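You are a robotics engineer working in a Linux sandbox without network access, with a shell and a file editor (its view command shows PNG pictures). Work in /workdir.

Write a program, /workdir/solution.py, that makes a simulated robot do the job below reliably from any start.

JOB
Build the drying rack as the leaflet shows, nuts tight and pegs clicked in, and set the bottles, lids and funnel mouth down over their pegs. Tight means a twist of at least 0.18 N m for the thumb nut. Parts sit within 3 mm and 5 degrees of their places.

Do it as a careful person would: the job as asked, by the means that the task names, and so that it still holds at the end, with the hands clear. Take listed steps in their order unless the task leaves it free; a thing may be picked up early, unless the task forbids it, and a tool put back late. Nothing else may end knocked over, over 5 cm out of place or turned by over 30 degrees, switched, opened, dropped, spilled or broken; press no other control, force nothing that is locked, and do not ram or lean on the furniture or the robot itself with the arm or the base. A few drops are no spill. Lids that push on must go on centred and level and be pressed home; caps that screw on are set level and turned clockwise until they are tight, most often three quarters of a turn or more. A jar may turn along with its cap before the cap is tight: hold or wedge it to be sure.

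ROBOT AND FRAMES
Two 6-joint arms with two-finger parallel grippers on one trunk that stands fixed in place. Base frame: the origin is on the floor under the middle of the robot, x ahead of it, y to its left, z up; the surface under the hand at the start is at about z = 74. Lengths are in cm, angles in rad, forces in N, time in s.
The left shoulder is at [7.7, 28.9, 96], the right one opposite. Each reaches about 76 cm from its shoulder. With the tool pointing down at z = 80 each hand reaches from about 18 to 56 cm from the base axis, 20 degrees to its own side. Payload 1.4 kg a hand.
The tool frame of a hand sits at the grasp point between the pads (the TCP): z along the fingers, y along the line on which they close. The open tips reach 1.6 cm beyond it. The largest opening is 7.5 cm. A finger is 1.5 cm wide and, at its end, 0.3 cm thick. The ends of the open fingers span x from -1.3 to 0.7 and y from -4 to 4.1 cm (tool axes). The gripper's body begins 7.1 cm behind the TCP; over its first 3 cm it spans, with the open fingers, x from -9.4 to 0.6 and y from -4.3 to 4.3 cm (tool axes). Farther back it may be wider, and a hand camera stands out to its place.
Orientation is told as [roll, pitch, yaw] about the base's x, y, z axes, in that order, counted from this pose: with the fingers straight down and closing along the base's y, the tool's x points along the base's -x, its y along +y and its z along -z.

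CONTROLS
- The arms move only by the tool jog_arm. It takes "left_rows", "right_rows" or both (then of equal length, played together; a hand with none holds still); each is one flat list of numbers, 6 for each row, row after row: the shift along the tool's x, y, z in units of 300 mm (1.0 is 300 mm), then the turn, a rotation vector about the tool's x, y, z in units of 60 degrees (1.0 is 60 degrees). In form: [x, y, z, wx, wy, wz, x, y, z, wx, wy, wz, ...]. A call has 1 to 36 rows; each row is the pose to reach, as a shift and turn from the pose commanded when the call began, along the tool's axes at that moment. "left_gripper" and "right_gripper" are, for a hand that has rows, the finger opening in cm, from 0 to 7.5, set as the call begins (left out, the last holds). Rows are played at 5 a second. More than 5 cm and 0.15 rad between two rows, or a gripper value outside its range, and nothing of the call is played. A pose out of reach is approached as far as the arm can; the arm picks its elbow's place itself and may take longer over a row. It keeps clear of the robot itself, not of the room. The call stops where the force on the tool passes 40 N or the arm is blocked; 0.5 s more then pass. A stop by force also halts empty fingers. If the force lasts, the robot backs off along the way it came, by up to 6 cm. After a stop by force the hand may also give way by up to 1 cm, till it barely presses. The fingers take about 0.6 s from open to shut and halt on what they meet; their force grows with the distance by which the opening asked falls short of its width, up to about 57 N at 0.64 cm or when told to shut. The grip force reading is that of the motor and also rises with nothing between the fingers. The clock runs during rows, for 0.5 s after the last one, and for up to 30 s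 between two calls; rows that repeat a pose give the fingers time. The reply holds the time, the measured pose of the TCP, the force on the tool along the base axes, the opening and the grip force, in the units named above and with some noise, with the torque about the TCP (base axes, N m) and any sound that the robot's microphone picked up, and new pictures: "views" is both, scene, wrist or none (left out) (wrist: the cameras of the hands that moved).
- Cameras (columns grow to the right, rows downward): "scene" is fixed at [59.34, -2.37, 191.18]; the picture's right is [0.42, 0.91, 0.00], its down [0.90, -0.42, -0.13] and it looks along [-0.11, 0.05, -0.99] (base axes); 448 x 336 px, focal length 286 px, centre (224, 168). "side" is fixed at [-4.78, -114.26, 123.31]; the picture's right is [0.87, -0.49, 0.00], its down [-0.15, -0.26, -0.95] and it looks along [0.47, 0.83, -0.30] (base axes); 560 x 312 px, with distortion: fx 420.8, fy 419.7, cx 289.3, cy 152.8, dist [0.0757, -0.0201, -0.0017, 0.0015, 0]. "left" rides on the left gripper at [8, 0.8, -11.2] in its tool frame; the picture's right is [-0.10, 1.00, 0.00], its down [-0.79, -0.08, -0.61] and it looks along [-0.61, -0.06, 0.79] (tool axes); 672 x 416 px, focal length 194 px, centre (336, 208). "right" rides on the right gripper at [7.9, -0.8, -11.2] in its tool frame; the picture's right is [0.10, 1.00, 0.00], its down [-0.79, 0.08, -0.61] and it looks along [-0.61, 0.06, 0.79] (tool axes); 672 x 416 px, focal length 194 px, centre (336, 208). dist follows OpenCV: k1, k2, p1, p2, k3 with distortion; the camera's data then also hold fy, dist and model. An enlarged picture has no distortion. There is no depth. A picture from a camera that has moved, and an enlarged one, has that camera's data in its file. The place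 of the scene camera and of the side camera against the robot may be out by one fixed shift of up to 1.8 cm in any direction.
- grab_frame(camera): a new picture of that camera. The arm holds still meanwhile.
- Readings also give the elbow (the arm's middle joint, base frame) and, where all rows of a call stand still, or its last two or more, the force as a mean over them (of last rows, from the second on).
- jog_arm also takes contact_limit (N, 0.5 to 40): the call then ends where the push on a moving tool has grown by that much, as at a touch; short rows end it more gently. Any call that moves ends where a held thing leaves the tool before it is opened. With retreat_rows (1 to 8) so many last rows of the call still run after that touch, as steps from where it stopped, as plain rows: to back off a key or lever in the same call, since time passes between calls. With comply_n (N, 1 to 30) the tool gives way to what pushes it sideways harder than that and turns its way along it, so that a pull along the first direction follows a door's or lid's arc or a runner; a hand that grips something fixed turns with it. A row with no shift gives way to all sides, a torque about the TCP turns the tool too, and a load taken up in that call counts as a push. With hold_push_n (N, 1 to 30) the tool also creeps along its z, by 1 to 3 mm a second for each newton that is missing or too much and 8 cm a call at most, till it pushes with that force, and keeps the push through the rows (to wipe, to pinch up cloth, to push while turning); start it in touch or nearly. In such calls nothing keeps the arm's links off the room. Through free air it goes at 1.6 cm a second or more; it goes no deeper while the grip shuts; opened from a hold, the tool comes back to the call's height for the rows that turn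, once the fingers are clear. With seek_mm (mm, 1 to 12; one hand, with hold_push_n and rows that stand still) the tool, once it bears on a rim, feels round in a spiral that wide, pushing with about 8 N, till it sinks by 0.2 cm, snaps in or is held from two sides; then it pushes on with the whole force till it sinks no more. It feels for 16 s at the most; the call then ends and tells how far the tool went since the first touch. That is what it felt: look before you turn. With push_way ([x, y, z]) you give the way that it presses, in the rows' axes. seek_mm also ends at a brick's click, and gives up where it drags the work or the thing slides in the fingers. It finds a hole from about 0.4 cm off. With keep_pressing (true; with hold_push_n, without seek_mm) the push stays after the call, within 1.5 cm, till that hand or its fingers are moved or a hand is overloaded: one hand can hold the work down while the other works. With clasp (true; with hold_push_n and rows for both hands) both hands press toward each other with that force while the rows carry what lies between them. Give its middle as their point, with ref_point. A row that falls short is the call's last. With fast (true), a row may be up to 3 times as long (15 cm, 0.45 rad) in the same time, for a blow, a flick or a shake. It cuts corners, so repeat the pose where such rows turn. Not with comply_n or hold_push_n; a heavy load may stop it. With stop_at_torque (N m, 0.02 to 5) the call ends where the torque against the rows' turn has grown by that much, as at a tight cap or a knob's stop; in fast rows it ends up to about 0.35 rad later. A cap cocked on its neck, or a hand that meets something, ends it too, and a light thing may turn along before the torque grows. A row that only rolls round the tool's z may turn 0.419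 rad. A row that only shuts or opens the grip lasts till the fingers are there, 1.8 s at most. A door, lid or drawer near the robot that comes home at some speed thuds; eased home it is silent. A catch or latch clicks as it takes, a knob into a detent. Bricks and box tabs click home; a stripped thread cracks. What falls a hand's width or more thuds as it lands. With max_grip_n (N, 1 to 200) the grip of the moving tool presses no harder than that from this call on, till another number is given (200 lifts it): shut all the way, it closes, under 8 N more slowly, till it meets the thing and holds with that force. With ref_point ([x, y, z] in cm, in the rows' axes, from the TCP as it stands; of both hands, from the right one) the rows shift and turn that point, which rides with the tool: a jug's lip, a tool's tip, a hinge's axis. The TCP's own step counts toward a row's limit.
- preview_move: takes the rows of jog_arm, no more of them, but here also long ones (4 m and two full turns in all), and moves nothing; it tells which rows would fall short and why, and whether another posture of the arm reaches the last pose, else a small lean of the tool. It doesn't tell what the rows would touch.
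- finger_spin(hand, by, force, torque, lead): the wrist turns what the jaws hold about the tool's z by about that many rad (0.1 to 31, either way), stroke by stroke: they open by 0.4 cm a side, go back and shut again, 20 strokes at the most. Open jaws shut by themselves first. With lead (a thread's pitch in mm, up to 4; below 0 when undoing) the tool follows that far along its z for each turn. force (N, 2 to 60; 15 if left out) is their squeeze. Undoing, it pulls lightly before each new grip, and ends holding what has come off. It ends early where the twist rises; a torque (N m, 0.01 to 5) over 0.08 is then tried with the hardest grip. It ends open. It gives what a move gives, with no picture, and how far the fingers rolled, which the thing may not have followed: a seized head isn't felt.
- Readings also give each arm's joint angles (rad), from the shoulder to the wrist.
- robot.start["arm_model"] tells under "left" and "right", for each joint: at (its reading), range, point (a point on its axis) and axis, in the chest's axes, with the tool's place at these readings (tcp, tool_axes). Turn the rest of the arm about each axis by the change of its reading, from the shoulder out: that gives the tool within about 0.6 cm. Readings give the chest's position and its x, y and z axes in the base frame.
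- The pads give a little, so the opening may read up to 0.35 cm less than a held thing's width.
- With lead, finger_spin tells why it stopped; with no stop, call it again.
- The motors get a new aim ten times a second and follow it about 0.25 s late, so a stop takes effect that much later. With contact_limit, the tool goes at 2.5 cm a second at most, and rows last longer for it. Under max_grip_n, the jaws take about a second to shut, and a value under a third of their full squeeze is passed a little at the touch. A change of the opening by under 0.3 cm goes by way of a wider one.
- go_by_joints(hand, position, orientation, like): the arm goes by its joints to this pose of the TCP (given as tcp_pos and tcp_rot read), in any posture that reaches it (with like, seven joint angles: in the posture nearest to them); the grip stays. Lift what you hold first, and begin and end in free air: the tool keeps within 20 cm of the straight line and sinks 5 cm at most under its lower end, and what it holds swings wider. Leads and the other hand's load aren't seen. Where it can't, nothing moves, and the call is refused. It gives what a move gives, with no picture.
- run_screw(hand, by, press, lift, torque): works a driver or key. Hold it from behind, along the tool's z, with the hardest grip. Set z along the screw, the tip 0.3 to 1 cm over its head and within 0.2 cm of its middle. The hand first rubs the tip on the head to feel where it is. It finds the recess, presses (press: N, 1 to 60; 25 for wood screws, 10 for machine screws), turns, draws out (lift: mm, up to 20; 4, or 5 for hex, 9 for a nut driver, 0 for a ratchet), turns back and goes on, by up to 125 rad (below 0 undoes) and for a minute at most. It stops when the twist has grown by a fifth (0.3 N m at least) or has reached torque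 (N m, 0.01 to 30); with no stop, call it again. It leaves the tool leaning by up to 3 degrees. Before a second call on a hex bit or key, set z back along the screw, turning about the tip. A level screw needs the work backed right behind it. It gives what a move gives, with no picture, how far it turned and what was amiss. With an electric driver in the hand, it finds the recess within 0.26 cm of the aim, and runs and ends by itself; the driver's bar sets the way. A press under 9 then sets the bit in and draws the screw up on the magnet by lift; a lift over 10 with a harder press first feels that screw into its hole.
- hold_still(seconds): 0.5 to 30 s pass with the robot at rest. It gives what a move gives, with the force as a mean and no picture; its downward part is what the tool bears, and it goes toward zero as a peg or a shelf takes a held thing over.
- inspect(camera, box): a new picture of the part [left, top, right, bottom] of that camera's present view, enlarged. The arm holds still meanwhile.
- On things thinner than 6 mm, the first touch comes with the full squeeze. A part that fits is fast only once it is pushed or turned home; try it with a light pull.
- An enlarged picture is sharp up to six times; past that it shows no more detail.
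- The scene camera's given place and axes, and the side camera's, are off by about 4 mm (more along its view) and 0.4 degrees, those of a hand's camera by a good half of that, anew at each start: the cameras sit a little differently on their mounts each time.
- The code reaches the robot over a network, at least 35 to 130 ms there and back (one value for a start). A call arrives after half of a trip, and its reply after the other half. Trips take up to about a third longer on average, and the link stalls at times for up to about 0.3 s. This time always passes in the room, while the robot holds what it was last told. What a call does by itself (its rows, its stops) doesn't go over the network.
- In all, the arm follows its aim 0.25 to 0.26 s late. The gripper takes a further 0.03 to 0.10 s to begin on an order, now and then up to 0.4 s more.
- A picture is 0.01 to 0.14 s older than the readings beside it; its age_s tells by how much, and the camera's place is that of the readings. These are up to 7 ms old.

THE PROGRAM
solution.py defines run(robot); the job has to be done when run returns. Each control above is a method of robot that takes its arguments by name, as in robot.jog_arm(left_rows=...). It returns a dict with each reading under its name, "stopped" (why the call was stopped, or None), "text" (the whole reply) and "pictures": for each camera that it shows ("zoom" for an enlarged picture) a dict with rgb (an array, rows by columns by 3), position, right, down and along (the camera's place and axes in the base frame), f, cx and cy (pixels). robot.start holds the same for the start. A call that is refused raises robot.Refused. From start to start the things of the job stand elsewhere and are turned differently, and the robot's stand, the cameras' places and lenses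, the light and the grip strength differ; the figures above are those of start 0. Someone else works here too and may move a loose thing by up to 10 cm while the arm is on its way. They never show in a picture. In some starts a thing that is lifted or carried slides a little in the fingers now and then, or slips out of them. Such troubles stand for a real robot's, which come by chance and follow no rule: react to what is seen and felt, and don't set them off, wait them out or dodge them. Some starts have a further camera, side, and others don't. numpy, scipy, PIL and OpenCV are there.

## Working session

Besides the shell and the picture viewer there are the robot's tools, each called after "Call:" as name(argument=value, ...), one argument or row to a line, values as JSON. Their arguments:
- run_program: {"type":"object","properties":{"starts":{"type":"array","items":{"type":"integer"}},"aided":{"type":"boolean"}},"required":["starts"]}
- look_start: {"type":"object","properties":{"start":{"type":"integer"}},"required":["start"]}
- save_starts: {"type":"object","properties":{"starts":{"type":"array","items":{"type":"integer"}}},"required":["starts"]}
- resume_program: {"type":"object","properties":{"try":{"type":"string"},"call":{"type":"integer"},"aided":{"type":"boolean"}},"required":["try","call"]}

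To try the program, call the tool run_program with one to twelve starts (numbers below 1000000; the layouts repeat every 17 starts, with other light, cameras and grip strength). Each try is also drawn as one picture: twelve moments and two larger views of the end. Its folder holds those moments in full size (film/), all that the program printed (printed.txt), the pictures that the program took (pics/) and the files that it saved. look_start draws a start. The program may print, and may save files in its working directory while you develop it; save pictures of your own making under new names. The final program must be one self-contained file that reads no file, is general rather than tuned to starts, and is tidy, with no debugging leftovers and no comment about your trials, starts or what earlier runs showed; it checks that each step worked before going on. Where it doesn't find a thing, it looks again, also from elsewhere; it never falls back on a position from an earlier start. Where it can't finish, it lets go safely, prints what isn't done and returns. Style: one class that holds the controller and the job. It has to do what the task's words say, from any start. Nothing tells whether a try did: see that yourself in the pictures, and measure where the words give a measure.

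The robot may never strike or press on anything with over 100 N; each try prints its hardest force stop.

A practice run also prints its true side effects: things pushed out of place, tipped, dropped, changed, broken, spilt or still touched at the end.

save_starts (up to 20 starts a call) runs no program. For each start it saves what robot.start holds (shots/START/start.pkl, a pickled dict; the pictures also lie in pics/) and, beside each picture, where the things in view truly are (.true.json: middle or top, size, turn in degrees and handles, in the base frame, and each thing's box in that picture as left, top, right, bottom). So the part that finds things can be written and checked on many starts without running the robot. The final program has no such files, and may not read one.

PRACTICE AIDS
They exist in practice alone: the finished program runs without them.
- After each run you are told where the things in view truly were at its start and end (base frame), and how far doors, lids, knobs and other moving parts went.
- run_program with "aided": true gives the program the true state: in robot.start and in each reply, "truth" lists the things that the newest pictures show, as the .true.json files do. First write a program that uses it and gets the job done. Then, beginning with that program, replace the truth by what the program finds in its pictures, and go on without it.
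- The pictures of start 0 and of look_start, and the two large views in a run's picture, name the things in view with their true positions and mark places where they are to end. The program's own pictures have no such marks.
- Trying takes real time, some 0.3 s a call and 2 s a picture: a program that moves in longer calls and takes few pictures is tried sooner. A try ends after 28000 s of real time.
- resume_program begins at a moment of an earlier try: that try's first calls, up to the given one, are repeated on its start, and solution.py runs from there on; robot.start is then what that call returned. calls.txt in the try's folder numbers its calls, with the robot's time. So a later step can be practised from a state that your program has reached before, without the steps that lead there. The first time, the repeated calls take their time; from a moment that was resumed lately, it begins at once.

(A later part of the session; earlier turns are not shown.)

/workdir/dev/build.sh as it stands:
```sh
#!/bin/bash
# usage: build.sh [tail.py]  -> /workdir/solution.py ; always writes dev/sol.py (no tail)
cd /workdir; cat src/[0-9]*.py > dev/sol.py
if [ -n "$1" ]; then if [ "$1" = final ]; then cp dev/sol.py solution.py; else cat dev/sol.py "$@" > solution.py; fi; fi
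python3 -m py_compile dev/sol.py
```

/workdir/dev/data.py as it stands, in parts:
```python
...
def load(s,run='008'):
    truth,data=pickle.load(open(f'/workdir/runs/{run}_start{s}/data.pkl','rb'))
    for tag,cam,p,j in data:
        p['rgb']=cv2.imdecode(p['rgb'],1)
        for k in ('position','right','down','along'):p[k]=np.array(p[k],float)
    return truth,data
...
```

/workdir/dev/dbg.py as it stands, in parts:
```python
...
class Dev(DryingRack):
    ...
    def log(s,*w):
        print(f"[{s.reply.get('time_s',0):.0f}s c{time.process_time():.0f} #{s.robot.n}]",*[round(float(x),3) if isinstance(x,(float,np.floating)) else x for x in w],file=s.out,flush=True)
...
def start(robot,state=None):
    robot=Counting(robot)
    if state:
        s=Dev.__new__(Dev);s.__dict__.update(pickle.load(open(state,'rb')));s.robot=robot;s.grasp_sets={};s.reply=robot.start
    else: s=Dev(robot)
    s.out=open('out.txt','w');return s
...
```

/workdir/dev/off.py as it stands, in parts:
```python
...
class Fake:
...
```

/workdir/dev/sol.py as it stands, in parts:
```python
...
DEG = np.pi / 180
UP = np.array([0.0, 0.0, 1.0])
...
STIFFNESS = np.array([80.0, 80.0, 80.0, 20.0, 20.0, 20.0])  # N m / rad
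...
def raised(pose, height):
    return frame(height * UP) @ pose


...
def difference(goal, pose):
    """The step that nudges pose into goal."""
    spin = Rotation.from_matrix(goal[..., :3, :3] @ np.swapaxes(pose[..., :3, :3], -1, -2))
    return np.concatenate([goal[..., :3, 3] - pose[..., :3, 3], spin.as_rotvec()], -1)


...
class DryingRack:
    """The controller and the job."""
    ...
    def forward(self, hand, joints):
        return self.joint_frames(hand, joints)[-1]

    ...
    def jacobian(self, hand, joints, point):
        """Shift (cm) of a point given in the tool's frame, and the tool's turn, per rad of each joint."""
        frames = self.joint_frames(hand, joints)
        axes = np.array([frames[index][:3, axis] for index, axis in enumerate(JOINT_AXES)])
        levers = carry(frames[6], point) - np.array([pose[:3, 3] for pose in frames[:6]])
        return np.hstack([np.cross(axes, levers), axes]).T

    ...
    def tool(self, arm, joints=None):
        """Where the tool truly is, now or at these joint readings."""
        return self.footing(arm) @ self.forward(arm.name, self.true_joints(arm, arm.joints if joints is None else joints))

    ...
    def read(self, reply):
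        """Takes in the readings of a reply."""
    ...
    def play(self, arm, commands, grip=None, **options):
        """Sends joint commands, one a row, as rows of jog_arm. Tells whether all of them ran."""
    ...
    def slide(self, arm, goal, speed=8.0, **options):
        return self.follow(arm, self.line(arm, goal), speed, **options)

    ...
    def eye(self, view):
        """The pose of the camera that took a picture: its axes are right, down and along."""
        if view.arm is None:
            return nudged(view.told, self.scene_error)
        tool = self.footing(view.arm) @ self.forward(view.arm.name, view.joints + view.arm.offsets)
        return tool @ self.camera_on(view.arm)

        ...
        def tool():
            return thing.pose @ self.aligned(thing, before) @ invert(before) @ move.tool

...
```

```bash
cd /workdir; cat > /tmp/a.py <<'E'
from off import *
L=pickle.load(open('/workdir/runs/010_start13/L.pkl','rb'))
s=DryingRack(Fake(13))
C=np.degrees([l[1] for l in L]);Q=np.degrees([l[2] for l in L]);T=[]
print(Q[0])
for i,l in enumerate(L):
    J=s.jacobian('left',l[2],np.zeros(3));tau=J[:3].T@l[3]/100+J[3:].T@l[4];T.append(tau)
    if i<36: print(l[0],'e',C[i]-Q[i],'tau/K',np.degrees(-tau/STIFFNESS),'cart',difference(s.forward('left',l[1]),s.forward('left',l[2]))*[1,1,1,57,57,57])
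T=np.array(T)
for j in range(6):
    p=np.polyfit((C-Q)[:,j],T[:,j],1);print(j,p,np.corrcoef((C-Q)[:,j],T[:,j])[0,1].round(2))
E
dev/py /tmp/a.py
```

```text
[-41.93  50.2  -35.46  62.17 -10.01  42.83]
5 e [ 0.06 -0.78 -0.59  0.31 -0.09  0.38] tau/K [ 0.13 -0.38  0.27  2.27  0.06 -0.14] cart [ 0.21 -0.13  0.92 -0.74 -0.83 -0.32]
5 e [-0.01 -0.78 -0.5   0.3   0.03  0.34] tau/K [ 0.55  0.07  0.53  2.35  0.66 -0.07] cart [ 0.17 -0.12  0.89 -0.61 -0.84 -0.32]
5 e [-0.01 -0.72 -0.54  0.33  0.11  0.34] tau/K [-0.13  0.03  0.42  1.92 -0.4  -0.19] cart [ 0.18 -0.1   0.85 -0.52 -0.85 -0.3 ]
1 e [-0.11  0.56  0.86 -0.6  -0.61  0.2 ] tau/K [0.21 0.85 0.66 0.81 0.07 0.11] cart [-0.32 -0.06 -0.86  0.12  0.94 -0.44]
5 e [-0.07  0.56 -0.26  0.12 -0.56 -0.44] tau/K [-0.11  0.61  0.72  1.77 -0.25 -0.28] cart [-0.2  -0.15 -0.34 -0.13  0.81  0.24]
3 e [-0.05  0.51 -0.53  0.15 -0.55 -0.44] tau/K [-0.17 -0.76 -1.12 -3.22 -0.36  0.19] cart [-0.1  -0.22 -0.17 -0.32  0.58  0.24]
0 e [-0.04  0.49 -0.52  0.16 -0.55 -0.43] tau/K [-0.08 -0.45 -0.92 -3.13 -0.25  0.28] cart [-0.1  -0.21 -0.16 -0.32  0.58  0.24]
5 e [-0.01 -0.05  0.08  0.04 -0.38 -0.25] tau/K [ 0.01 -0.39 -0.51 -1.33 -0.21 -0.05] cart [-0.13 -0.06  0.   -0.23  0.38  0.15]
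5 e [-0.07 -0.07  0.06  0.06 -0.36 -0.31] tau/K [-0.1  -0.13 -0.19 -0.52 -0.35 -0.17] cart [-0.16 -0.09  0.03 -0.23  0.36  0.15]
5 e [-0.09 -0.06 -0.01  0.08 -0.36 -0.31] tau/K [-0.14 -0.07 -0.19 -0.65 -0.4  -0.13] cart [-0.16 -0.12  0.06 -0.26  0.33  0.12]
1 e [-0.3   0.08  0.48 -0.54  0.34 -0.47] tau/K [-0.42 -1.38 -2.49 -8.21 -0.62  0.77] cart [-0.14 -0.12 -0.27  0.23 -0.08  0.23]
5 e [-0.38  0.11  0.53 -0.39  0.49 -0.28] tau/K [-0.19  0.19 -0.19 -1.39 -0.28  0.  ] cart [-0.21 -0.08 -0.34  0.51 -0.06  0.  ]
5 e [-0.31  0.1  -0.33  0.61  0.53 -0.14] tau/K [-0.59  0.41  0.89  3.19 -0.69 -0.6 ] cart [-0.18  0.01  0.05  0.63 -0.05 -0.05]
0 e [-0.33  0.1  -0.41  0.6   0.62 -0.18] tau/K [-0.12  0.76  1.11  3.33 -0.05 -0.52] cart [-0.15 -0.01  0.08  0.63 -0.16 -0.02]
1 e [ 0.39  0.68 -1.2   0.58  0.34  0.21] tau/K [0.39 0.58 0.67 1.61 0.76 0.01] cart [ 0.45  0.2  -0.01  0.29 -0.25  0.26]
3 e [ 0.2   0.57  0.01 -0.1   0.42  0.21] tau/K [ 0.03  0.2   0.28  0.83  0.08 -0.02] cart [ 0.19  0.25 -0.48  0.64  0.02  0.1 ]
3 e [ 0.22  0.59 -0.12 -0.07  0.44  0.2 ] tau/K [ 0.   -0.72 -1.27 -4.26  0.15  0.64] cart [ 0.23  0.24 -0.44  0.6  -0.05  0.13]
1 e [ 0.16 -0.39 -0.44  0.5   0.36 -0.34] tau/K [ 0.38 -0.15 -0.08  0.12  0.44  0.05] cart [ 0.16  0.17  0.52  0.01 -0.39  0.57]
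3 e [ 0.19 -0.63  0.31 -0.11  0.23 -0.39] tau/K [ 0.37 -0.72 -1.03 -3.1   0.51  0.32] cart [ 0.13  0.17  0.39 -0.15 -0.36  0.61]
1 e [ 0.2  -0.31  0.34 -0.32  0.27  0.02] tau/K [-0.1  -0.25 -0.01  0.64 -0.04 -0.12] cart [ 0.2   0.16  0.11 -0.01 -0.4   0.25]
0 e [ 0.17 -0.29  0.28 -0.24  0.14  0.05] tau/K [ 0.06 -0.31 -0.25 -0.45  0.    0.08] cart [ 0.15  0.12  0.12 -0.07 -0.29  0.16]
5 e [-0.23  0.32  0.18 -0.56 -0.11  0.33] tau/K [-0.22  0.34  0.13 -0.36 -0.38  0.13] cart [-0.05 -0.26 -0.33 -0.1  -0.06 -0.58]
1 e [-0.26  0.36  0.11 -0.53 -0.29  0.47] tau/K [ 0.15 -0.46 -1.14 -4.38  0.32  0.69] cart [-0.08 -0.31 -0.33 -0.21  0.01 -0.77]
5 e [-0.23  0.47  0.22 -0.45 -0.3   0.26] tau/K [ 0.23 -1.   -2.06 -7.47  0.15  1.11] cart [-0.15 -0.24 -0.48 -0.03  0.3  -0.55]
1 e [ 0.21  0.54  0.02  0.39 -0.46 -0.31] tau/K [ 0.03 -0.4  -1.24 -4.91 -0.08  0.36] cart [-0.17  0.2  -0.48  0.32  1.09  0.4 ]
5 e [ 0.31  0.53 -0.18  0.16 -0.35 -0.28] tau/K [ 0.27 -0.63 -0.94 -2.86  0.13  0.32] cart [ 0.05  0.16 -0.35  0.09  0.68  0.5 ]
1 e [ 0.22  0.2   0.51 -0.87 -0.09  0.44] tau/K [-0.53  0.01  0.11  0.46 -0.59 -0.01] cart [ 0.24  0.04 -0.38 -0.16 -0.19 -0.22]
0 e [ 0.17  0.2   0.47 -0.82 -0.09  0.45] tau/K [ 0.06  0.13 -0.1  -0.87  0.06  0.15] cart [ 0.21  0.01 -0.36 -0.16 -0.19 -0.27]
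3 e [ 0.23  0.34 -0.17 -0.   -0.09  0.17] tau/K [ 0.2  -0.19 -0.42 -1.63  0.33  0.28] cart [ 0.15  0.12 -0.2   0.05  0.13  0.05]
1 e [ 0.22  0.37 -0.18 -0.22 -0.34  0.38] tau/K [ 0.07 -0.53 -0.78 -2.43 -0.07  0.56] cart [ 0.18 -0.01 -0.21 -0.26  0.07 -0.23]
5 e [ 0.15  0.29 -0.07 -0.43 -0.17  0.39] tau/K [ 0.2  -0.08 -0.36 -1.61  0.19  0.36] cart [ 0.21 -0.05 -0.19 -0.24 -0.17 -0.27]
3 e [ 0.22 -1.21 -0.02 -0.51  0.11  0.44] tau/K [-0.07  0.46  1.34  5.19  0.11 -0.63] cart [ 0.46 -0.06  1.07 -1.   -1.52 -0.17]
5 e [ 0.22 -1.23 -0.05 -0.47  0.21  0.38] tau/K [ 0.22 -0.37  0.13  1.56  0.39 -0.09] cart [ 0.47 -0.04  1.09 -0.94 -1.57 -0.09]
5 e [ 0.15 -1.26  0.33 -0.54  0.16 -0.45] tau/K [ 0.14  0.44  1.07  4.01  0.14 -0.53] cart [ 0.25 -0.01  0.95 -0.88 -1.08  0.61]
0 e [ 0.14 -1.24  0.34 -0.58  0.16 -0.46] tau/K [ 0.1   0.27  1.02  4.16  0.19 -0.64] cart [ 0.25 -0.02  0.93 -0.88 -1.08  0.61]
5 e [-0.13 -1.13  0.54 -0.78  0.08 -0.3 ] tau/K [-0.17  0.09  0.39  1.57 -0.11 -0.36] cart [ 0.09 -0.22  0.75 -0.86 -1.    0.17]
0 [-0.78 -0.02] -0.5
1 [0.11 0.11] 0.09
2 [-0.36  0.14] -0.1
3 [0.11 0.13] 0.04
4 [-0.06 -0.  ] -0.16
5 [-0.09 -0.02] -0.17
```

```bash
cd /workdir; cat > dev/t_b.py <<'E'
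def begin(robot):
    s=start(robot,'/workdir/runs/009_start1/state_deck.pkl');s.read(robot.start);return s
def steps(s):
    a=s.arms['left'];s.log(s.reply['text'])
    t0=s.tool(a);way=(-UP)@s.forward('left',a.joints)[:3,:3]
    for k in range(2):
        r=s.read(s.robot.jog_arm(left_rows=[0]*6*3,hold_push_n=6,seek_mm=5,push_way=way.tolist()))
        s.log(r['text'][:700]);s.log(difference(s.tool(a),t0)*[1,1,1,57,57,57])
E
dev/build.sh dev/dbg.py dev/t_b.py
```

```text
(no output)
```

Call:
resume_program(
  try="009_start1",
  call=97,
)

```text
start 1: the program ran to its end; ended at 131 s after 2 calls; force stops 0; side effects: dr deck is still touched; picture: runs/011_start1/film.png
truly, at the start (base frame, cm): drip pan middle [48.6, -3.0, 76.0], turned -90.0 degrees; peg deck middle [46.4, 23.6, 76.2], turned 0.0 degrees; wide-mouth bottle middle [35.3, -28.1, 76.7], turned 90.0 degrees; deep lid middle [26.0, 40.3, 75.3], turned 65.0 degrees; wide-mouth bottle middle [35.3, -35.7, 76.7], turned 90.0 degrees; deep lid middle [52.8, 47.3, 75.3], turned 161.0 degrees; wide-mouth bottle middle [35.3, -43.3, 76.7], turned 90.0 degrees; deep lid middle [33.3, 46.3, 75.3], turned -154.0 degrees; small funnel middle [60.2, 46.5, 77.3], turned 169.0 degrees; thumb nut middle [27.6, -39.8, 75.0], turned -176.0 degrees; thumb nut middle [73.8, -45.6, 74.8], turned 146.0 degrees; long peg middle [59.5, -53.0, 77.4], turned -17.0 degrees; long peg middle [48.1, -50.3, 74.9], turned -10.0 degrees; long peg middle [64.8, -34.3, 77.4], turned -117.0 degrees; long peg middle [52.8, -52.8, 77.4], turned 126.0 degrees; short peg middle [71.8, -37.8, 75.6], turned 32.0 degrees
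truly, at the end (base frame, cm): drip pan middle [48.6, -3.0, 76.0], turned -90.0 degrees; peg deck middle [48.8, -3.2, 78.5], turned -91.0 degrees; wide-mouth bottle middle [35.3, -28.1, 76.7], turned 90.0 degrees; deep lid middle [26.0, 40.3, 75.3], turned 65.0 degrees; wide-mouth bottle middle [35.3, -35.7, 76.7], turned 90.0 degrees; deep lid middle [52.8, 47.3, 75.3], turned 161.0 degrees; wide-mouth bottle middle [35.3, -43.3, 76.7], turned 90.0 degrees; deep lid middle [33.3, 46.3, 75.3], turned -154.0 degrees; small funnel middle [60.2, 46.5, 77.3], turned 169.0 degrees; thumb nut middle [27.6, -39.8, 75.0], turned -176.0 degrees; thumb nut middle [73.8, -45.6, 74.8], turned 146.0 degrees; long peg middle [59.5, -53.0, 77.4], turned -17.0 degrees; long peg middle [48.1, -50.3, 74.9], turned -10.0 degrees; long peg middle [64.8, -34.3, 77.4], turned -117.0 degrees; long peg middle [52.8, -52.8, 77.4], turned 126.0 degrees; short peg middle [71.8, -37.8, 75.6], turned 32.0 degrees
```

```bash
cd /workdir; cat $(ls -d runs/* | tail -1)/out.txt | cut -c1-500 | grep -v -e right_ -e chest -e elbow
```

```text
[98s c1 #0] time_s: 97.5
left_tcp_pos: [48.78, -3.08, 81.05]
left_tcp_rot: [0.024, -0.515, -1.632]
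left_ft_force: [3.4, -3.1, 1.7]
left_moment: [0.36, 0.04, 0.0]
left_finger_gap: 1.16
left_grip_force: 54.9
left_joint angles: [0.592, 1.019, 0.0, 0.995, 0.827, 1.147, -0.967]
left joints allow a turn about the tool's z of: [1.047, -3.142]
[113s c1 #1] time_s: 112.8
left_tcp_pos: [48.58, -3.06, 80.28]
left_tcp_rot: [0.101, -0.587, -1.681]
left_ft_force: [0.7, -0.7, 0.0]
left_mean force: [0.45, -0.76, 6.33]
left_moment: [0.08, -0.01, -0.04]
left_finger_gap: 1.16
left_grip_force: 55.1
left_joint angles: [0.583, 0.93, 0.0, 1.222, 0.599, 1.11, -0.974]
left joints allow a turn about t
[113s c1 #1] [-0.28 -0.05 -0.75 -4.39 -3.33 -0.68]
[131s c1 #2] time_s: 131.0
left_tcp_pos: [48.67, -3.35, 79.68]
left_tcp_rot: [0.08, -0.592, -1.672]
left_ft_force: [-6.4, 4.8, 6.7]
left_mean force: [-2.85, 2.41, 6.84]
left_moment: [-0.08, 0.2, -0.18]
left_finger_gap: 1.16
left_grip_force: 55.5
left_joint angles: [0.583, 0.962, 0.0, 1.185, 0.616, 1.098, -0.972]
left joints allow a turn about
[131s c1 #2] [-0.18 -0.34 -1.35 -4.57 -2.31 -0.79]
[131s c1 #2] END
```

```bash
cd /workdir; cat runs/011_start1/calls.txt | tail -3; cat runs/011_start1/printed.txt | head; sed -i 's/s.log(r\[.text.\]\[:700\])/s.log(r["text"])/' dev/t_b.py; ls runs/011_start1/film
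```

```text
97 97.5 s jog_arm
98 112.8 s jog_arm
99 131.0 s jog_arm
00_0s.png
01_6s.png
02_19s.png
03_25s.png
04_37s.png
05_43s.png
06_56s.png
07_77s.png
08_90s.png
09_95s.png
10_131s.png
11_131s.png
```

View /workdir/runs/011_start1/film.png

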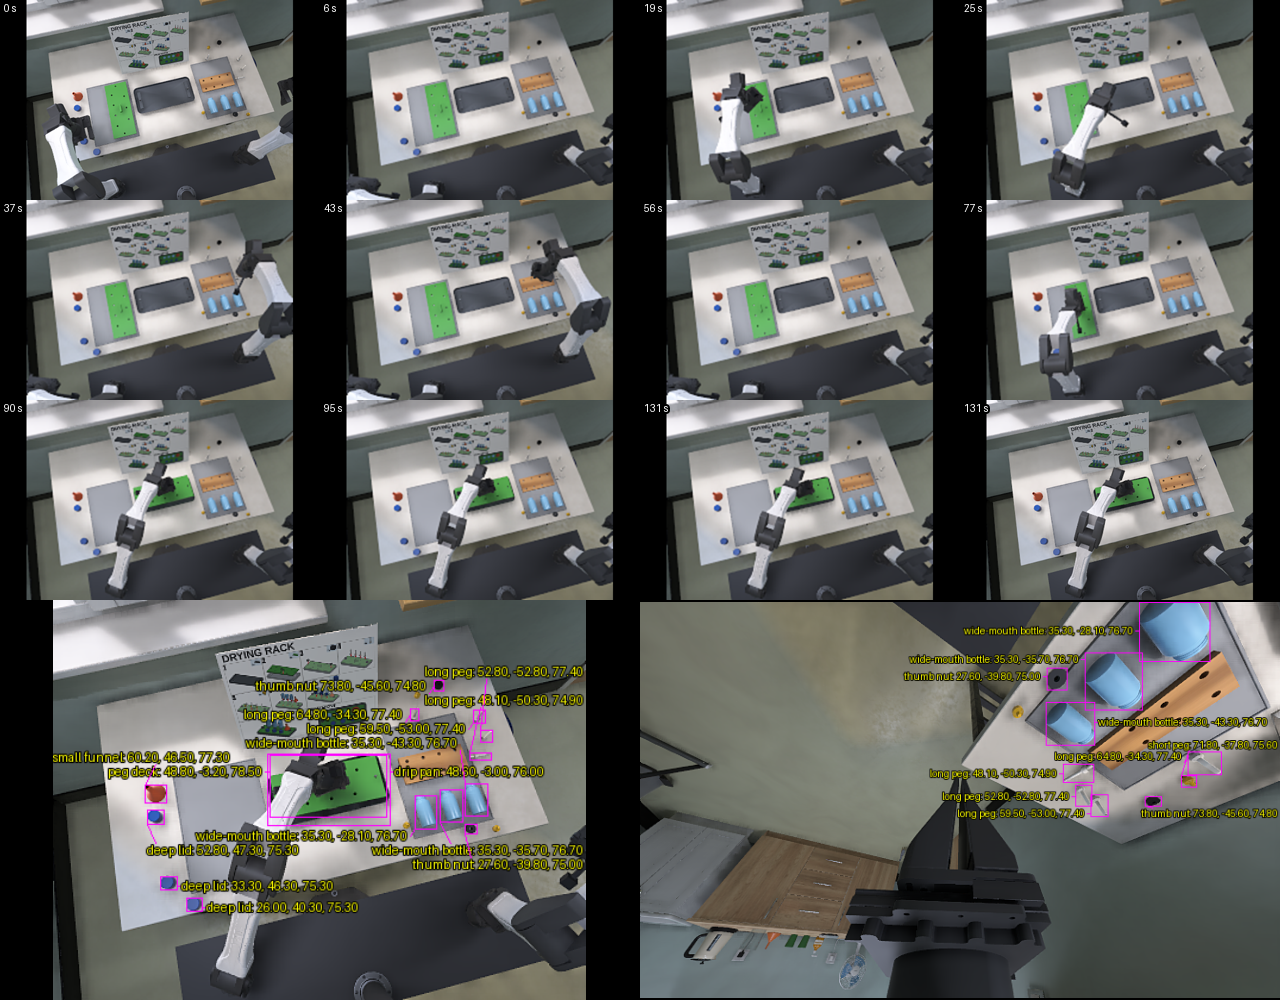

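```bash
cd /workdir; cat > dev/t_b.py <<'E'
def begin(robot): return start(robot,'/workdir/runs/009_start13/state_deck.pkl')
def steps(s):
    a=s.arms['left'];rng=np.random.default_rng(1);L=[]
    s.slide(a,raised(s.tool(a),5))
    base=a.command.copy();c=base.copy()
    def rec(tag): s.log(tag,np.degrees(c-base),'q',np.degrees(a.joints-base),'e',np.degrees(c-a.joints),'cart',difference(s.forward('left',c),s.forward('left',a.joints))[:3])
    for i in range(4): s.play(a,[c]*3);rec('z')
    for j in (2,3):
        for d in [1]*8+[-1]*12:
            c=c+np.eye(6)[j]*d*.2*DEG;s.play(a,[c]);rec(j)
        c=base.copy();s.play(a,[c]*2)
E
dev/build.sh dev/dbg.py dev/t_b.py
```

```text
(no output)
```

Call:
resume_program(
  try="009_start13",
  call=98,
)

```text
start 13: the program ran to its end; ended at 141 s after 47 calls; force stops 0; side effects: none; picture: runs/012_start13/film.png
truly, at the start (base frame, cm): drip pan middle [43.6, -3.0, 76.0], turned -90.0 degrees; peg deck middle [41.2, 24.7, 76.2], turned -2.0 degrees; wide-mouth bottle middle [30.3, -28.1, 76.7], turned 90.0 degrees; deep lid middle [43.0, 35.7, 75.9], turned -16.0 degrees; wide-mouth bottle middle [30.3, -35.7, 76.7], turned 90.0 degrees; deep lid middle [61.4, 49.0, 75.3], turned -71.0 degrees; wide-mouth bottle middle [30.3, -43.3, 76.7], turned 90.0 degrees; deep lid middle [29.5, 6.0, 75.3], turned 129.0 degrees; small funnel middle [55.1, 36.2, 77.9], turned -95.0 degrees; thumb nut middle [51.6, -45.8, 75.4], turned 138.0 degrees; thumb nut middle [56.6, -17.0, 74.8], turned -91.0 degrees; long peg middle [57.6, -33.4, 78.0], turned 42.0 degrees; long peg middle [22.1, -12.4, 77.4], turned -97.0 degrees; long peg middle [20.3, -38.3, 77.4], turned 174.0 degrees; long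 peg middle [40.2, -52.8, 77.4], turned -103.0 degrees; short peg middle [51.0, -35.0, 76.2], turned -97.0 degrees
truly, at the end (base frame, cm): drip pan middle [43.6, -3.0, 76.0], turned -90.0 degrees; peg deck middle [43.7, -3.0, 77.2], turned -90.0 degrees; wide-mouth bottle middle [30.3, -28.1, 76.7], turned 90.0 degrees; deep lid middle [43.0, 35.7, 75.9], turned -16.0 degrees; wide-mouth bottle middle [30.3, -35.7, 76.7], turned 90.0 degrees; deep lid middle [61.4, 49.0, 75.3], turned -71.0 degrees; wide-mouth bottle middle [30.3, -43.3, 76.7], turned 90.0 degrees; deep lid middle [29.5, 6.0, 75.3], turned 129.0 degrees; small funnel middle [55.1, 36.2, 77.9], turned -95.0 degrees; thumb nut middle [51.6, -45.8, 75.4], turned 138.0 degrees; thumb nut middle [56.6, -17.0, 74.8], turned -91.0 degrees; long peg middle [57.6, -33.4, 78.0], turned 42.0 degrees; long peg middle [22.1, -12.4, 77.4], turned -97.0 degrees; long peg middle [20.3, -38.3, 77.4], turned 174.0 degrees; long peg middle [40.2, -52.8, 77.4], turned -103.0 degrees; short peg middle [51.0, -35.0, 76.2], turned -97.0 degrees
```

```bash
cd /workdir; cat $(ls -d runs/* | tail -1)/out.txt | cut -d']' -f2- 
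```

```text
 z [0. 0. 0. 0. 0. 0.] q [-0.23  0.95  0.62 -0.39  0.32 -0.38] e [ 0.23 -0.95 -0.62  0.39 -0.32  0.38] cart [ 0.26 -0.07  1.08]
 z [0. 0. 0. 0. 0. 0.] q [-0.22  0.98  0.53 -0.33  0.32 -0.38] e [ 0.22 -0.98 -0.53  0.33 -0.32  0.38] cart [ 0.25 -0.07  1.06]
 z [0. 0. 0. 0. 0. 0.] q [-0.21  1.    0.46 -0.28  0.32 -0.37] e [ 0.21 -1.   -0.46  0.28 -0.32  0.37] cart [ 0.24 -0.07  1.05]
 z [0. 0. 0. 0. 0. 0.] q [-0.15  0.91  0.67 -0.51  0.19 -0.33] e [ 0.15 -0.91 -0.67  0.51 -0.19  0.33] cart [ 0.21 -0.07  1.06]
 2 [0.  0.  0.2 0.  0.  0. ] q [-0.19  0.8   0.5  -0.37  0.26 -0.28] e [ 0.19 -0.8  -0.3   0.37 -0.26  0.28] cart [0.13 0.02 0.79]
 2 [0.  0.  0.4 0.  0.  0. ] q [-0.17  0.71  0.52 -0.17  0.28 -0.35] e [ 0.17 -0.71 -0.12  0.17 -0.28  0.35] cart [0.13 0.01 0.65]
 2 [0.  0.  0.6 0.  0.  0. ] q [-0.16  0.69  0.54 -0.16  0.27 -0.34] e [ 0.16 -0.69  0.06  0.16 -0.27  0.34] cart [0.06 0.05 0.54]
 2 [0.  0.  0.8 0.  0.  0. ] q [-0.11  0.49  1.16 -0.26  0.18 -0.28] e [ 0.11 -0.49 -0.36  0.26 -0.18  0.28] cart [ 0.13 -0.04  0.57]
 2 [0. 0. 1. 0. 0. 0.] q [-0.12  0.42  1.35 -0.39  0.18 -0.29] e [ 0.12 -0.42 -0.35  0.39 -0.18  0.29] cart [0.09 0.01 0.5 ]
 2 [0.  0.  1.2 0.  0.  0. ] q [-0.14  0.51  1.23 -0.28  0.28 -0.35] e [ 0.14 -0.51 -0.03  0.28 -0.28  0.35] cart [0.02 0.05 0.43]
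 2 [0.  0.  1.4 0.  0.  0. ] q [-0.08  0.45  1.75 -0.37  0.14 -0.28] e [ 0.08 -0.45 -0.35  0.37 -0.14  0.28] cart [ 0.08 -0.02  0.52]
 2 [0.  0.  1.6 0.  0.  0. ] q [-0.12  0.47  1.76 -0.29  0.19 -0.3 ] e [ 0.12 -0.47 -0.16  0.29 -0.19  0.3 ] cart [0.06 0.03 0.46]
 2 [0.  0.  1.4 0.  0.  0. ] q [-0.1   0.43  1.88 -0.36  0.18 -0.28] e [ 0.1  -0.43 -0.48  0.36 -0.18  0.28] cart [ 0.13 -0.05  0.57]
 2 [0.  0.  1.2 0.  0.  0. ] q [-0.11  0.39  1.72 -0.24  0.27 -0.3 ] e [ 0.11 -0.39 -0.52  0.24 -0.27  0.3 ] cart [ 0.16 -0.11  0.56]
 2 [0. 0. 1. 0. 0. 0.] q [-0.08  0.43  1.3  -0.13  0.22 -0.27] e [ 0.08 -0.43 -0.3   0.13 -0.22  0.27] cart [ 0.12 -0.08  0.49]
 2 [0.  0.  0.8 0.  0.  0. ] q [-0.09  0.43  1.33 -0.16  0.22 -0.28] e [ 0.09 -0.43 -0.53  0.16 -0.22  0.28] cart [ 0.19 -0.13  0.6 ]
 2 [0.  0.  0.6 0.  0.  0. ] q [-0.04  0.35  0.8   0.01  0.26 -0.26] e [ 0.04 -0.35 -0.2  -0.01 -0.26  0.26] cart [ 0.09 -0.12  0.39]
 2 [0.  0.  0.4 0.  0.  0. ] q [-0.04  0.34 -0.37  0.56  0.16 -0.23] e [ 0.04 -0.34  0.77 -0.56 -0.16  0.23] cart [-0.02  0.03 -0.06]
 2 [0.  0.  0.2 0.  0.  0. ] q [-0.01  0.29  0.34 -0.11  0.18 -0.31] e [ 0.01 -0.29 -0.14  0.11 -0.18  0.31] cart [ 0.03 -0.06  0.3 ]
 2 [0. 0. 0. 0. 0. 0.] q [-0.05  0.26  0.39 -0.05  0.27 -0.33] e [ 0.05 -0.26 -0.39  0.05 -0.27  0.33] cart [ 0.13 -0.14  0.4 ]
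 2 [ 0.   0.  -0.2  0.   0.   0. ] q [-0.06  0.33  0.22 -0.16  0.21 -0.11] e [ 0.06 -0.33 -0.42  0.16 -0.21  0.11] cart [ 0.12 -0.1   0.48]
 2 [ 0.   0.  -0.4  0.   0.   0. ] q [-0.1   0.39  0.08 -0.05  0.18  0.03] e [ 0.1  -0.39 -0.48  0.05 -0.18 -0.03] cart [ 0.19 -0.13  0.56]
 2 [ 0.   0.  -0.6  0.   0.   0. ] q [-0.16  0.36 -0.33 -0.02  0.27 -0.05] e [ 0.16 -0.36 -0.27  0.02 -0.27  0.05] cart [ 0.15 -0.06  0.44]
 2 [ 0.   0.  -0.8  0.   0.   0. ] q [-0.02  0.45 -1.01  0.41  0.19 -0.07] e [ 0.02 -0.45  0.21 -0.41 -0.19  0.07] cart [ 0.08 -0.12  0.29]
 3 [0.  0.  0.  0.2 0.  0. ] q [-0.09  0.25  0.86 -0.16  0.21 -0.08] e [ 0.09 -0.25 -0.86  0.36 -0.21  0.08] cart [ 0.2  -0.15  0.61]
 3 [0.  0.  0.  0.4 0.  0. ] q [-0.06  0.3   0.7  -0.04  0.2  -0.05] e [ 0.06 -0.3  -0.7   0.44 -0.2   0.05] cart [ 0.11 -0.1   0.57]
 3 [0.  0.  0.  0.6 0.  0. ] q [-0.07  0.28  0.74 -0.06  0.21 -0.05] e [ 0.07 -0.28 -0.74  0.66 -0.21  0.05] cart [ 0.05 -0.05  0.56]
 3 [0.  0.  0.  0.8 0.  0. ] q [-0.07  0.28  0.74 -0.06  0.21 -0.05] e [ 0.07 -0.28 -0.74  0.86 -0.21  0.05] cart [-0.01  0.01  0.55]
 3 [0. 0. 0. 1. 0. 0.] q [-0.13  0.28  0.69  0.31  0.29 -0.05] e [ 0.13 -0.28 -0.69  0.69 -0.29  0.05] cart [ 0.05 -0.    0.54]
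 3 [0.  0.  0.  1.2 0.  0. ] q [-0.08  0.21  0.79  0.2   0.2  -0.02] e [ 0.08 -0.21 -0.79  1.   -0.2   0.02] cart [-0.04  0.05  0.52]
 3 [0.  0.  0.  1.4 0.  0. ] q [-0.08  0.38  0.49  0.64  0.22 -0.07] e [ 0.08 -0.38 -0.49  0.76 -0.22  0.07] cart [-0.04  0.05  0.52]
 3 [0.  0.  0.  1.6 0.  0. ] q [-0.11  0.35  0.47  0.68  0.22 -0.09] e [ 0.11 -0.35 -0.47  0.92 -0.22  0.09] cart [-0.08  0.12  0.48]
 3 [0.  0.  0.  1.4 0.  0. ] q [-0.04  0.17  0.7   1.04  0.22 -0.07] e [ 0.04 -0.17 -0.7   0.36 -0.22  0.07] cart [ 0.11 -0.13  0.46]
 3 [0.  0.  0.  1.2 0.  0. ] q [-0.03  0.25  0.06  1.34  0.22 -0.11] e [ 0.03 -0.25 -0.06 -0.14 -0.22  0.11] cart [ 0.07 -0.11  0.25]
 3 [0. 0. 0. 1. 0. 0.] q [-0.16  0.29 -0.07  1.39  0.19 -0.13] e [ 0.16 -0.29  0.07 -0.39 -0.19  0.13] cart [ 0.2  -0.05  0.23]
 3 [0.  0.  0.  0.8 0.  0. ] q [-0.05  0.26 -0.37  1.46  0.21 -0.07] e [ 0.05 -0.26  0.37 -0.66 -0.21  0.07] cart [ 0.11 -0.12  0.06]
 3 [0.  0.  0.  0.6 0.  0. ] q [-0.06  0.24 -0.32  1.18  0.22 -0.12] e [ 0.06 -0.24  0.32 -0.58 -0.22  0.12] cart [ 0.1  -0.11  0.07]
 3 [0.  0.  0.  0.4 0.  0. ] q [-0.07  0.29 -0.39  1.22  0.2  -0.03] e [ 0.07 -0.29  0.39 -0.82 -0.2   0.03] cart [ 0.17 -0.14  0.09]
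 3 [0.  0.  0.  0.2 0.  0. ] q [-0.01  0.19  0.74 -0.17  0.16 -0.04] e [ 0.01 -0.19 -0.74  0.37 -0.16  0.04] cart [ 0.11 -0.15  0.5 ]
 3 [0. 0. 0. 0. 0. 0.] q [-0.03  0.12  0.11  0.08  0.13 -0.1 ] e [ 0.03 -0.12 -0.11 -0.08 -0.13  0.1 ] cart [ 0.07 -0.07  0.16]
 3 [ 0.   0.   0.  -0.2  0.   0. ] q [-0.04  0.22 -0.01  0.18  0.21 -0.08] e [ 0.04 -0.22  0.01 -0.38 -0.21  0.08] cart [ 0.13 -0.14  0.2 ]
 3 [ 0.   0.   0.  -0.4  0.   0. ] q [ 0.04  0.11 -0.08 -0.26  0.1  -0.03] e [-0.04 -0.11  0.08 -0.14 -0.1   0.03] cart [-0.01 -0.07  0.06]
 3 [ 0.   0.   0.  -0.6  0.   0. ] q [-0.01  0.06  0.2  -0.38  0.15 -0.06] e [ 0.01 -0.06 -0.2  -0.22 -0.15  0.06] cart [ 0.12 -0.15  0.16]
 3 [ 0.   0.   0.  -0.8  0.   0. ] q [ 0.    0.14  0.24 -0.88  0.13 -0.01] e [-0.   -0.14 -0.24  0.08 -0.13  0.01] cart [ 0.04 -0.08  0.23]
 END
```

```bash
cd /workdir; cat > dev/t_b.py <<'E'
def begin(robot): return start(robot,'/workdir/runs/009_start13/state_deck.pkl')
def steps(s):
    a=s.arms['left'];rng=np.random.default_rng(1);L=[]
    s.slide(a,raised(s.tool(a),5))
    base=a.command.copy();c=base.copy()
    def rec(tag): s.log(tag,s.reply['time_s'],'e',np.degrees(c-a.joints),np.degrees(s.reply['left_joint angles'])[[1,3,4]],a.force,a.moment,s.reply.get('left_mean force'))
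    for d in (1,-1,-.5):
        c=c+np.eye(6)[2]*d*DEG;s.play(a,[c]);rec('move')
        for t in (.5,.53,.56,.61,.67,.74,1.3,3): s.read(s.robot.hold_still(seconds=t));rec(t)
E
dev/build.sh dev/dbg.py dev/t_b.py
```

```text
(no output)
```

Call:
resume_program(
  try="009_start13",
  call=98,
)

```text
start 13: the program ran to its end; ended at 142 s after 28 calls; force stops 0; side effects: none; picture: runs/013_start13/film.png
truly, at the start (base frame, cm): drip pan middle [43.6, -3.0, 76.0], turned -90.0 degrees; peg deck middle [41.2, 24.7, 76.2], turned -2.0 degrees; wide-mouth bottle middle [30.3, -28.1, 76.7], turned 90.0 degrees; deep lid middle [43.0, 35.7, 75.9], turned -16.0 degrees; wide-mouth bottle middle [30.3, -35.7, 76.7], turned 90.0 degrees; deep lid middle [61.4, 49.0, 75.3], turned -71.0 degrees; wide-mouth bottle middle [30.3, -43.3, 76.7], turned 90.0 degrees; deep lid middle [29.5, 6.0, 75.3], turned 129.0 degrees; small funnel middle [55.1, 36.2, 77.9], turned -95.0 degrees; thumb nut middle [51.6, -45.8, 75.4], turned 138.0 degrees; thumb nut middle [56.6, -17.0, 74.8], turned -91.0 degrees; long peg middle [57.6, -33.4, 78.0], turned 42.0 degrees; long peg middle [22.1, -12.4, 77.4], turned -97.0 degrees; long peg middle [20.3, -38.3, 77.4], turned 174.0 degrees; long peg middle [40.2, -52.8, 77.4], turned -103.0 degrees; short peg middle [51.0, -35.0, 76.2], turned -97.0 degrees
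truly, at the end (base frame, cm): drip pan middle [43.6, -3.0, 76.0], turned -90.0 degrees; peg deck middle [43.7, -3.0, 77.2], turned -90.0 degrees; wide-mouth bottle middle [30.3, -28.1, 76.7], turned 90.0 degrees; deep lid middle [43.0, 35.7, 75.9], turned -16.0 degrees; wide-mouth bottle middle [30.3, -35.7, 76.7], turned 90.0 degrees; deep lid middle [61.4, 49.0, 75.3], turned -71.0 degrees; wide-mouth bottle middle [30.3, -43.3, 76.7], turned 90.0 degrees; deep lid middle [29.5, 6.0, 75.3], turned 129.0 degrees; small funnel middle [55.1, 36.2, 77.9], turned -95.0 degrees; thumb nut middle [51.6, -45.8, 75.4], turned 138.0 degrees; thumb nut middle [56.6, -17.0, 74.8], turned -91.0 degrees; long peg middle [57.6, -33.4, 78.0], turned 42.0 degrees; long peg middle [22.1, -12.4, 77.4], turned -97.0 degrees; long peg middle [20.3, -38.3, 77.4], turned 174.0 degrees; long peg middle [40.2, -52.8, 77.4], turned -103.0 degrees; short peg middle [51.0, -35.0, 76.2], turned -97.0 degrees
```

```bash
cd /workdir; cat $(ls -d runs/* | tail -1)/out.txt | cut -d']' -f2- 
```

```text
 move 103.2 e [ 0.21 -0.65  0.01  0.34 -0.27  0.34] [50.02 54.72 62.51] [ 7.7 -7.2  1.9] [0.03 0.06 0.09] None
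 0.5 104.3 e [ 0.16 -0.72  0.09  0.24 -0.18  0.28] [50.08 54.72 62.51] [ 7.  -6.8  0.5] [0.02 0.01 0.03] [5.36, -5.15, 0.82]
 0.53 105.3 e [ 0.16 -0.72  0.09  0.24 -0.18  0.28] [50.08 54.72 62.51] [ 5.4 -4.5  1.1] [ 0.03 -0.02  0.03] [5.5, -5.7, 0.99]
 0.56 106.5 e [ 0.15 -0.7   0.05  0.25 -0.18  0.27] [50.08 54.72 62.51] [ 5.5 -6.4  1. ] [ 0.04  0.01 -0.01] [5.54, -5.08, 1.25]
 0.61 107.7 e [ 0.14 -0.68  0.02  0.27 -0.18  0.26] [50.02 54.77 62.51] [ 4.9 -5.   0.9] [0.   0.   0.05] [5.14, -5.16, 0.97]
 0.67 108.9 e [ 0.14 -0.66 -0.02  0.28 -0.17  0.25] [50.02 54.77 62.51] [ 5.6 -4.7  0.4] [ 0.04 -0.01  0.04] [4.79, -5.3, 0.69]
 0.74 110.2 e [ 0.14 -0.66 -0.02  0.28 -0.17  0.25] [50.02 54.77 62.51] [ 5.4 -4.5  0.9] [ 0.07 -0.02  0.02] [5.1, -5.01, 0.88]
 1.3 112.1 e [ 0.14 -0.69  0.05  0.27 -0.2   0.37] [50.02 54.77 62.51] [ 4.8 -4.8  0.6] [ 0.03 -0.01  0.05] [4.84, -5.02, 0.71]
 3 115.6 e [ 0.15 -0.77  0.19  0.11 -0.27  0.31] [50.02 54.77 62.51] [ 4.8 -4.1  0.6] [0.03 0.01 0.04] [4.59, -4.67, 0.8]
 move 116.6 e [ 0.14 -0.73  0.18 -0.37 -0.25  0.24] [49.9  53.92 62.91] [ 7.  -6.   1.2] [0.04 0.03 0.01] None
 0.5 117.7 e [ 0.14 -0.7   0.07 -0.28 -0.27  0.35] [49.9  53.92 62.91] [ 2.4 -2.1 -0.2] [0.02 0.01 0.02] [2.4, -2.05, 0.11]
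 0.53 118.7 e [ 0.14 -0.7   0.1  -0.31 -0.27  0.35] [49.9  53.92 62.91] [ 2.2 -1.7  0.8] [0.03 0.02 0.  ] [2.36, -2.42, -0.25]
 0.56 119.9 e [ 0.14 -0.7   0.1  -0.31 -0.27  0.35] [49.9  53.92 62.91] [ 1.7 -2.  -0.1] [0.04 0.02 0.  ] [2.07, -2.05, 0.25]
 0.61 121.1 e [ 0.14 -0.7   0.12 -0.33 -0.27  0.35] [49.9  53.92 62.91] [ 2.1 -2.1 -1.3] [ 0.01 -0.01  0.01] [2.04, -2.31, 0.03]
 0.67 122.3 e [ 0.12 -0.7   0.13 -0.33 -0.27  0.33] [49.9  53.92 62.91] [ 2.1 -2.2 -0.5] [0.03 0.04 0.03] [1.76, -1.9, -0.34]
 0.74 123.6 e [ 0.12 -0.7   0.15 -0.36 -0.27  0.33] [49.9  53.92 62.91] [ 3.  -2.7 -0.3] [ 0.05 -0.02  0.02] [2.13, -2.21, -0.04]
 1.3 125.4 e [ 0.12 -0.7   0.15 -0.36 -0.27  0.33] [49.9  53.92 62.91] [ 1.5 -1.8  0.9] [0.02 0.03 0.01] [1.87, -1.84, -0.28]
 3 129.0 e [ 0.08 -0.61  0.02 -0.24 -0.18  0.32] [49.9  53.92 62.91] [ 1.4 -2.2 -1.1] [-0.01  0.04  0.03] [2.18, -2.07, -0.07]
 move 129.8 e [ 0.07 -0.57 -0.02 -0.35 -0.17  0.28] [49.9  53.4  63.08] [-3.6  2.7 -2.3] [-0.03 -0.07 -0.01] None
 0.5 130.8 e [ 0.08 -0.62  0.09 -0.41 -0.17  0.28] [49.9  53.4  63.08] [-3.1  1.4 -1.9] [ 0.02 -0.03  0.06] [-3.04, 2.13, -1.7]
 0.53 131.9 e [ 0.1  -0.51 -0.1  -0.25 -0.26  0.32] [49.9  53.4  63.08] [-4.3  1.  -2.2] [-0.02  0.    0.01] [-3.35, 2.94, -2.15]
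 0.56 133.1 e [ 0.1  -0.53 -0.03 -0.3  -0.26  0.31] [49.9  53.29 63.08] [-3.4  2.1 -2.9] [-0.01 -0.02 -0.03] [-3.15, 2.25, -2.13]
 0.61 134.2 e [ 0.1  -0.58  0.08 -0.36 -0.26  0.31] [49.9  53.29 63.08] [-2.5  2.6 -1.1] [ 0.01 -0.04  0.05] [-2.81, 2.26, -2.25]
 0.67 135.5 e [ 0.1  -0.58  0.11 -0.38 -0.26  0.31] [49.9  53.29 63.08] [-3.2  1.8 -2.4] [-0.01 -0.08  0.03] [-2.9, 2.09, -1.61]
 0.74 136.8 e [ 0.08 -0.63  0.32 -0.54 -0.26  0.3 ] [49.9  53.29 63.08] [-2.9  2.5 -1.8] [-0.03 -0.01  0.02] [-2.7, 1.89, -1.56]
 1.3 138.6 e [ 0.05 -0.56  0.2  -0.42 -0.17  0.29] [49.79 53.29 63.08] [-3.   1.8 -2.7] [-0.01 -0.05  0.02] [-2.83, 2.13, -1.64]
 3 142.2 e [ 0.07 -0.5   0.15 -0.35 -0.26  0.31] [49.79 53.23 63.08] [-2.7  2.1 -1.8] [ 0.   -0.02  0.  ] [-2.51, 1.81, -1.53]
 END
```

```bash
cd /workdir; cat dev/kin.py | head -40; cat > dev/t_b.py <<'E'
def begin(robot): return start(robot,'/workdir/runs/009_start13/state_deck.pkl')
def steps(s):
    a=s.arms['left'];rng=np.random.default_rng(1);L=[]
    s.slide(a,raised(s.tool(a),5))
    base=a.command.copy();c=base.copy()
    def rec(tag): L.append((tag,c.copy(),a.joints.copy(),{k:v for k,v in s.reply.items() if k.startswith('left')}))
    for j in (2,3,1):
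        for d in [1]*7+[-1]*10:
            c=c+np.eye(6)[j]*d*.25*DEG;s.play(a,[c]);rec(j)
        c=base.copy();s.play(a,[c]*2)
    P=[]
    for i in range(4):
        s.read(s.robot.hold_still(seconds=.5));rec('h');p=s.robot.grab_frame(camera='left')['pictures']['left'];p.pop('rgb');P.append(p)
    pickle.dump((L,P),open('L.pkl','wb'))
E
dev/build.sh dev/dbg.py dev/t_b.py
```

```text
import numpy as np
from scipy.spatial.transform import Rotation as Rot
R0=np.diag([-1.,1.,-1.])
R00=np.array([[0,0,1.],[0,1,0],[-1,0,0]])
SIDE={'left':1.,'right':-1.}
LIM=np.array([[-2.5,2.5],[-1.53589,2.05949],[0.03491-np.pi/2,3.05433-np.pi/2],[-1.53589,1.53589],[-1.53589,1.53589],[-2.05949,2.05949]])
W2T=np.array([4.4,0,16.63])
def rx(a): c,s=np.cos(a),np.sin(a); return np.array([[1,0,0],[0,c,-s],[0,s,c]])
def ry(a): c,s=np.cos(a),np.sin(a); return np.array([[c,0,s],[0,1,0],[-s,0,c]])
def rz(a): c,s=np.cos(a),np.sin(a); return np.array([[c,-s,0],[s,c,0],[0,0,1]])
def rv(v): return Rot.from_rotvec(v).as_matrix()
def logr(R): return Rot.from_matrix(R).as_rotvec()
def rpy(v): return Rot.from_euler('xyz',v).as_matrix()@R0
def to_rpy(R): return Rot.from_matrix(R@R0).as_euler('xyz')
def canon(h,q):
    s=SIDE[h]
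    return np.array([-s*q[0],q[1],q[3]-np.pi/2,q[4],s*(q[5]-np.pi/2),-s*q[6]])
def uncanon(h,a):
    s=SIDE[h]
    return [-s*a[0],a[1],0.,a[2]+np.pi/2,a[3],s*a[4]+np.pi/2,-s*a[5]]
def fk(h,a):
    R=rz(a[0]); p=np.array([6,30*SIDE[h],96.])+R@[2,0,0]
    R=R@ry(a[1]); p=p+R@[0,0,26.4]
    R=R@ry(a[2]); p=p+R@[24.5,0,6.]
    R=R@ry(a[3]); p=p+R@[7.4,0,0]
    R=R@rz(a[4])@rx(a[5])@R00
    return p+R@W2T,R
def ik(h,p,R):
    """vectorised; returns joints (..,6), margin"""
    p=np.asarray(p,float);R=np.asarray(R,float)
    w=p-R@W2T-[6,30*SIDE[h],96.]
    a1=np.arctan2(w[...,1],w[...,0]);c,s=np.cos(a1),np.sin(a1)
    z=R[...,:,2];x=R[...,:,0];y=R[...,:,1]
    zr=c*z[...,0]+s*z[...,1];zt=-s*z[...,0]+c*z[...,1]
    a5=np.arcsin(np.clip(zt,-1,1));phi=np.arctan2(-z[...,2],zr)
    n=np.stack([np.sin(phi)*c,np.sin(phi)*s,np.cos(phi)],-1)
    a6=np.arctan2((y*n).sum(-1),-(x*n).sum(-1))
    r=np.hypot(w[...,0],w[...,1])-2-7.4*np.cos(phi);hh=w[...,2]+7.4*np.sin(phi)
    L1=26.4;L2=np.hypot(24.5,6);d=np.hypot(r,hh)
    ce=np.clip((d*d-L1*L1-L2*L2)/(2*L1*L2),-1,1);e=np.arccos(ce)
```

Call:
resume_program(
  try="009_start13",
  call=98,
)

```text
start 13: the program ran to its end; ended at 150 s after 63 calls; force stops 0; side effects: none; picture: runs/014_start13/film.png
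truly, at the start (base frame, cm): drip pan middle [43.6, -3.0, 76.0], turned -90.0 degrees; peg deck middle [41.2, 24.7, 76.2], turned -2.0 degrees; wide-mouth bottle middle [30.3, -28.1, 76.7], turned 90.0 degrees; deep lid middle [43.0, 35.7, 75.9], turned -16.0 degrees; wide-mouth bottle middle [30.3, -35.7, 76.7], turned 90.0 degrees; deep lid middle [61.4, 49.0, 75.3], turned -71.0 degrees; wide-mouth bottle middle [30.3, -43.3, 76.7], turned 90.0 degrees; deep lid middle [29.5, 6.0, 75.3], turned 129.0 degrees; small funnel middle [55.1, 36.2, 77.9], turned -95.0 degrees; thumb nut middle [51.6, -45.8, 75.4], turned 138.0 degrees; thumb nut middle [56.6, -17.0, 74.8], turned -91.0 degrees; long peg middle [57.6, -33.4, 78.0], turned 42.0 degrees; long peg middle [22.1, -12.4, 77.4], turned -97.0 degrees; long peg middle [20.3, -38.3, 77.4], turned 174.0 degrees; long peg middle [40.2, -52.8, 77.4], turned -103.0 degrees; short peg middle [51.0, -35.0, 76.2], turned -97.0 degrees
truly, at the end (base frame, cm): drip pan middle [43.6, -3.0, 76.0], turned -90.0 degrees; peg deck middle [43.7, -3.0, 77.2], turned -90.0 degrees; wide-mouth bottle middle [30.3, -28.1, 76.7], turned 90.0 degrees; deep lid middle [43.0, 35.7, 75.9], turned -16.0 degrees; wide-mouth bottle middle [30.3, -35.7, 76.7], turned 90.0 degrees; deep lid middle [61.4, 49.0, 75.3], turned -71.0 degrees; wide-mouth bottle middle [30.3, -43.3, 76.7], turned 90.0 degrees; deep lid middle [29.5, 6.0, 75.3], turned 129.0 degrees; small funnel middle [55.1, 36.2, 77.9], turned -95.0 degrees; thumb nut middle [51.6, -45.8, 75.4], turned 138.0 degrees; thumb nut middle [56.6, -17.0, 74.8], turned -91.0 degrees; long peg middle [57.6, -33.4, 78.0], turned 42.0 degrees; long peg middle [22.1, -12.4, 77.4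], turned -97.0 degrees; long peg middle [20.3, -38.3, 77.4], turned 174.0 degrees; long peg middle [40.2, -52.8, 77.4], turned -103.0 degrees; short peg middle [51.0, -35.0, 76.2], turned -97.0 degrees
```

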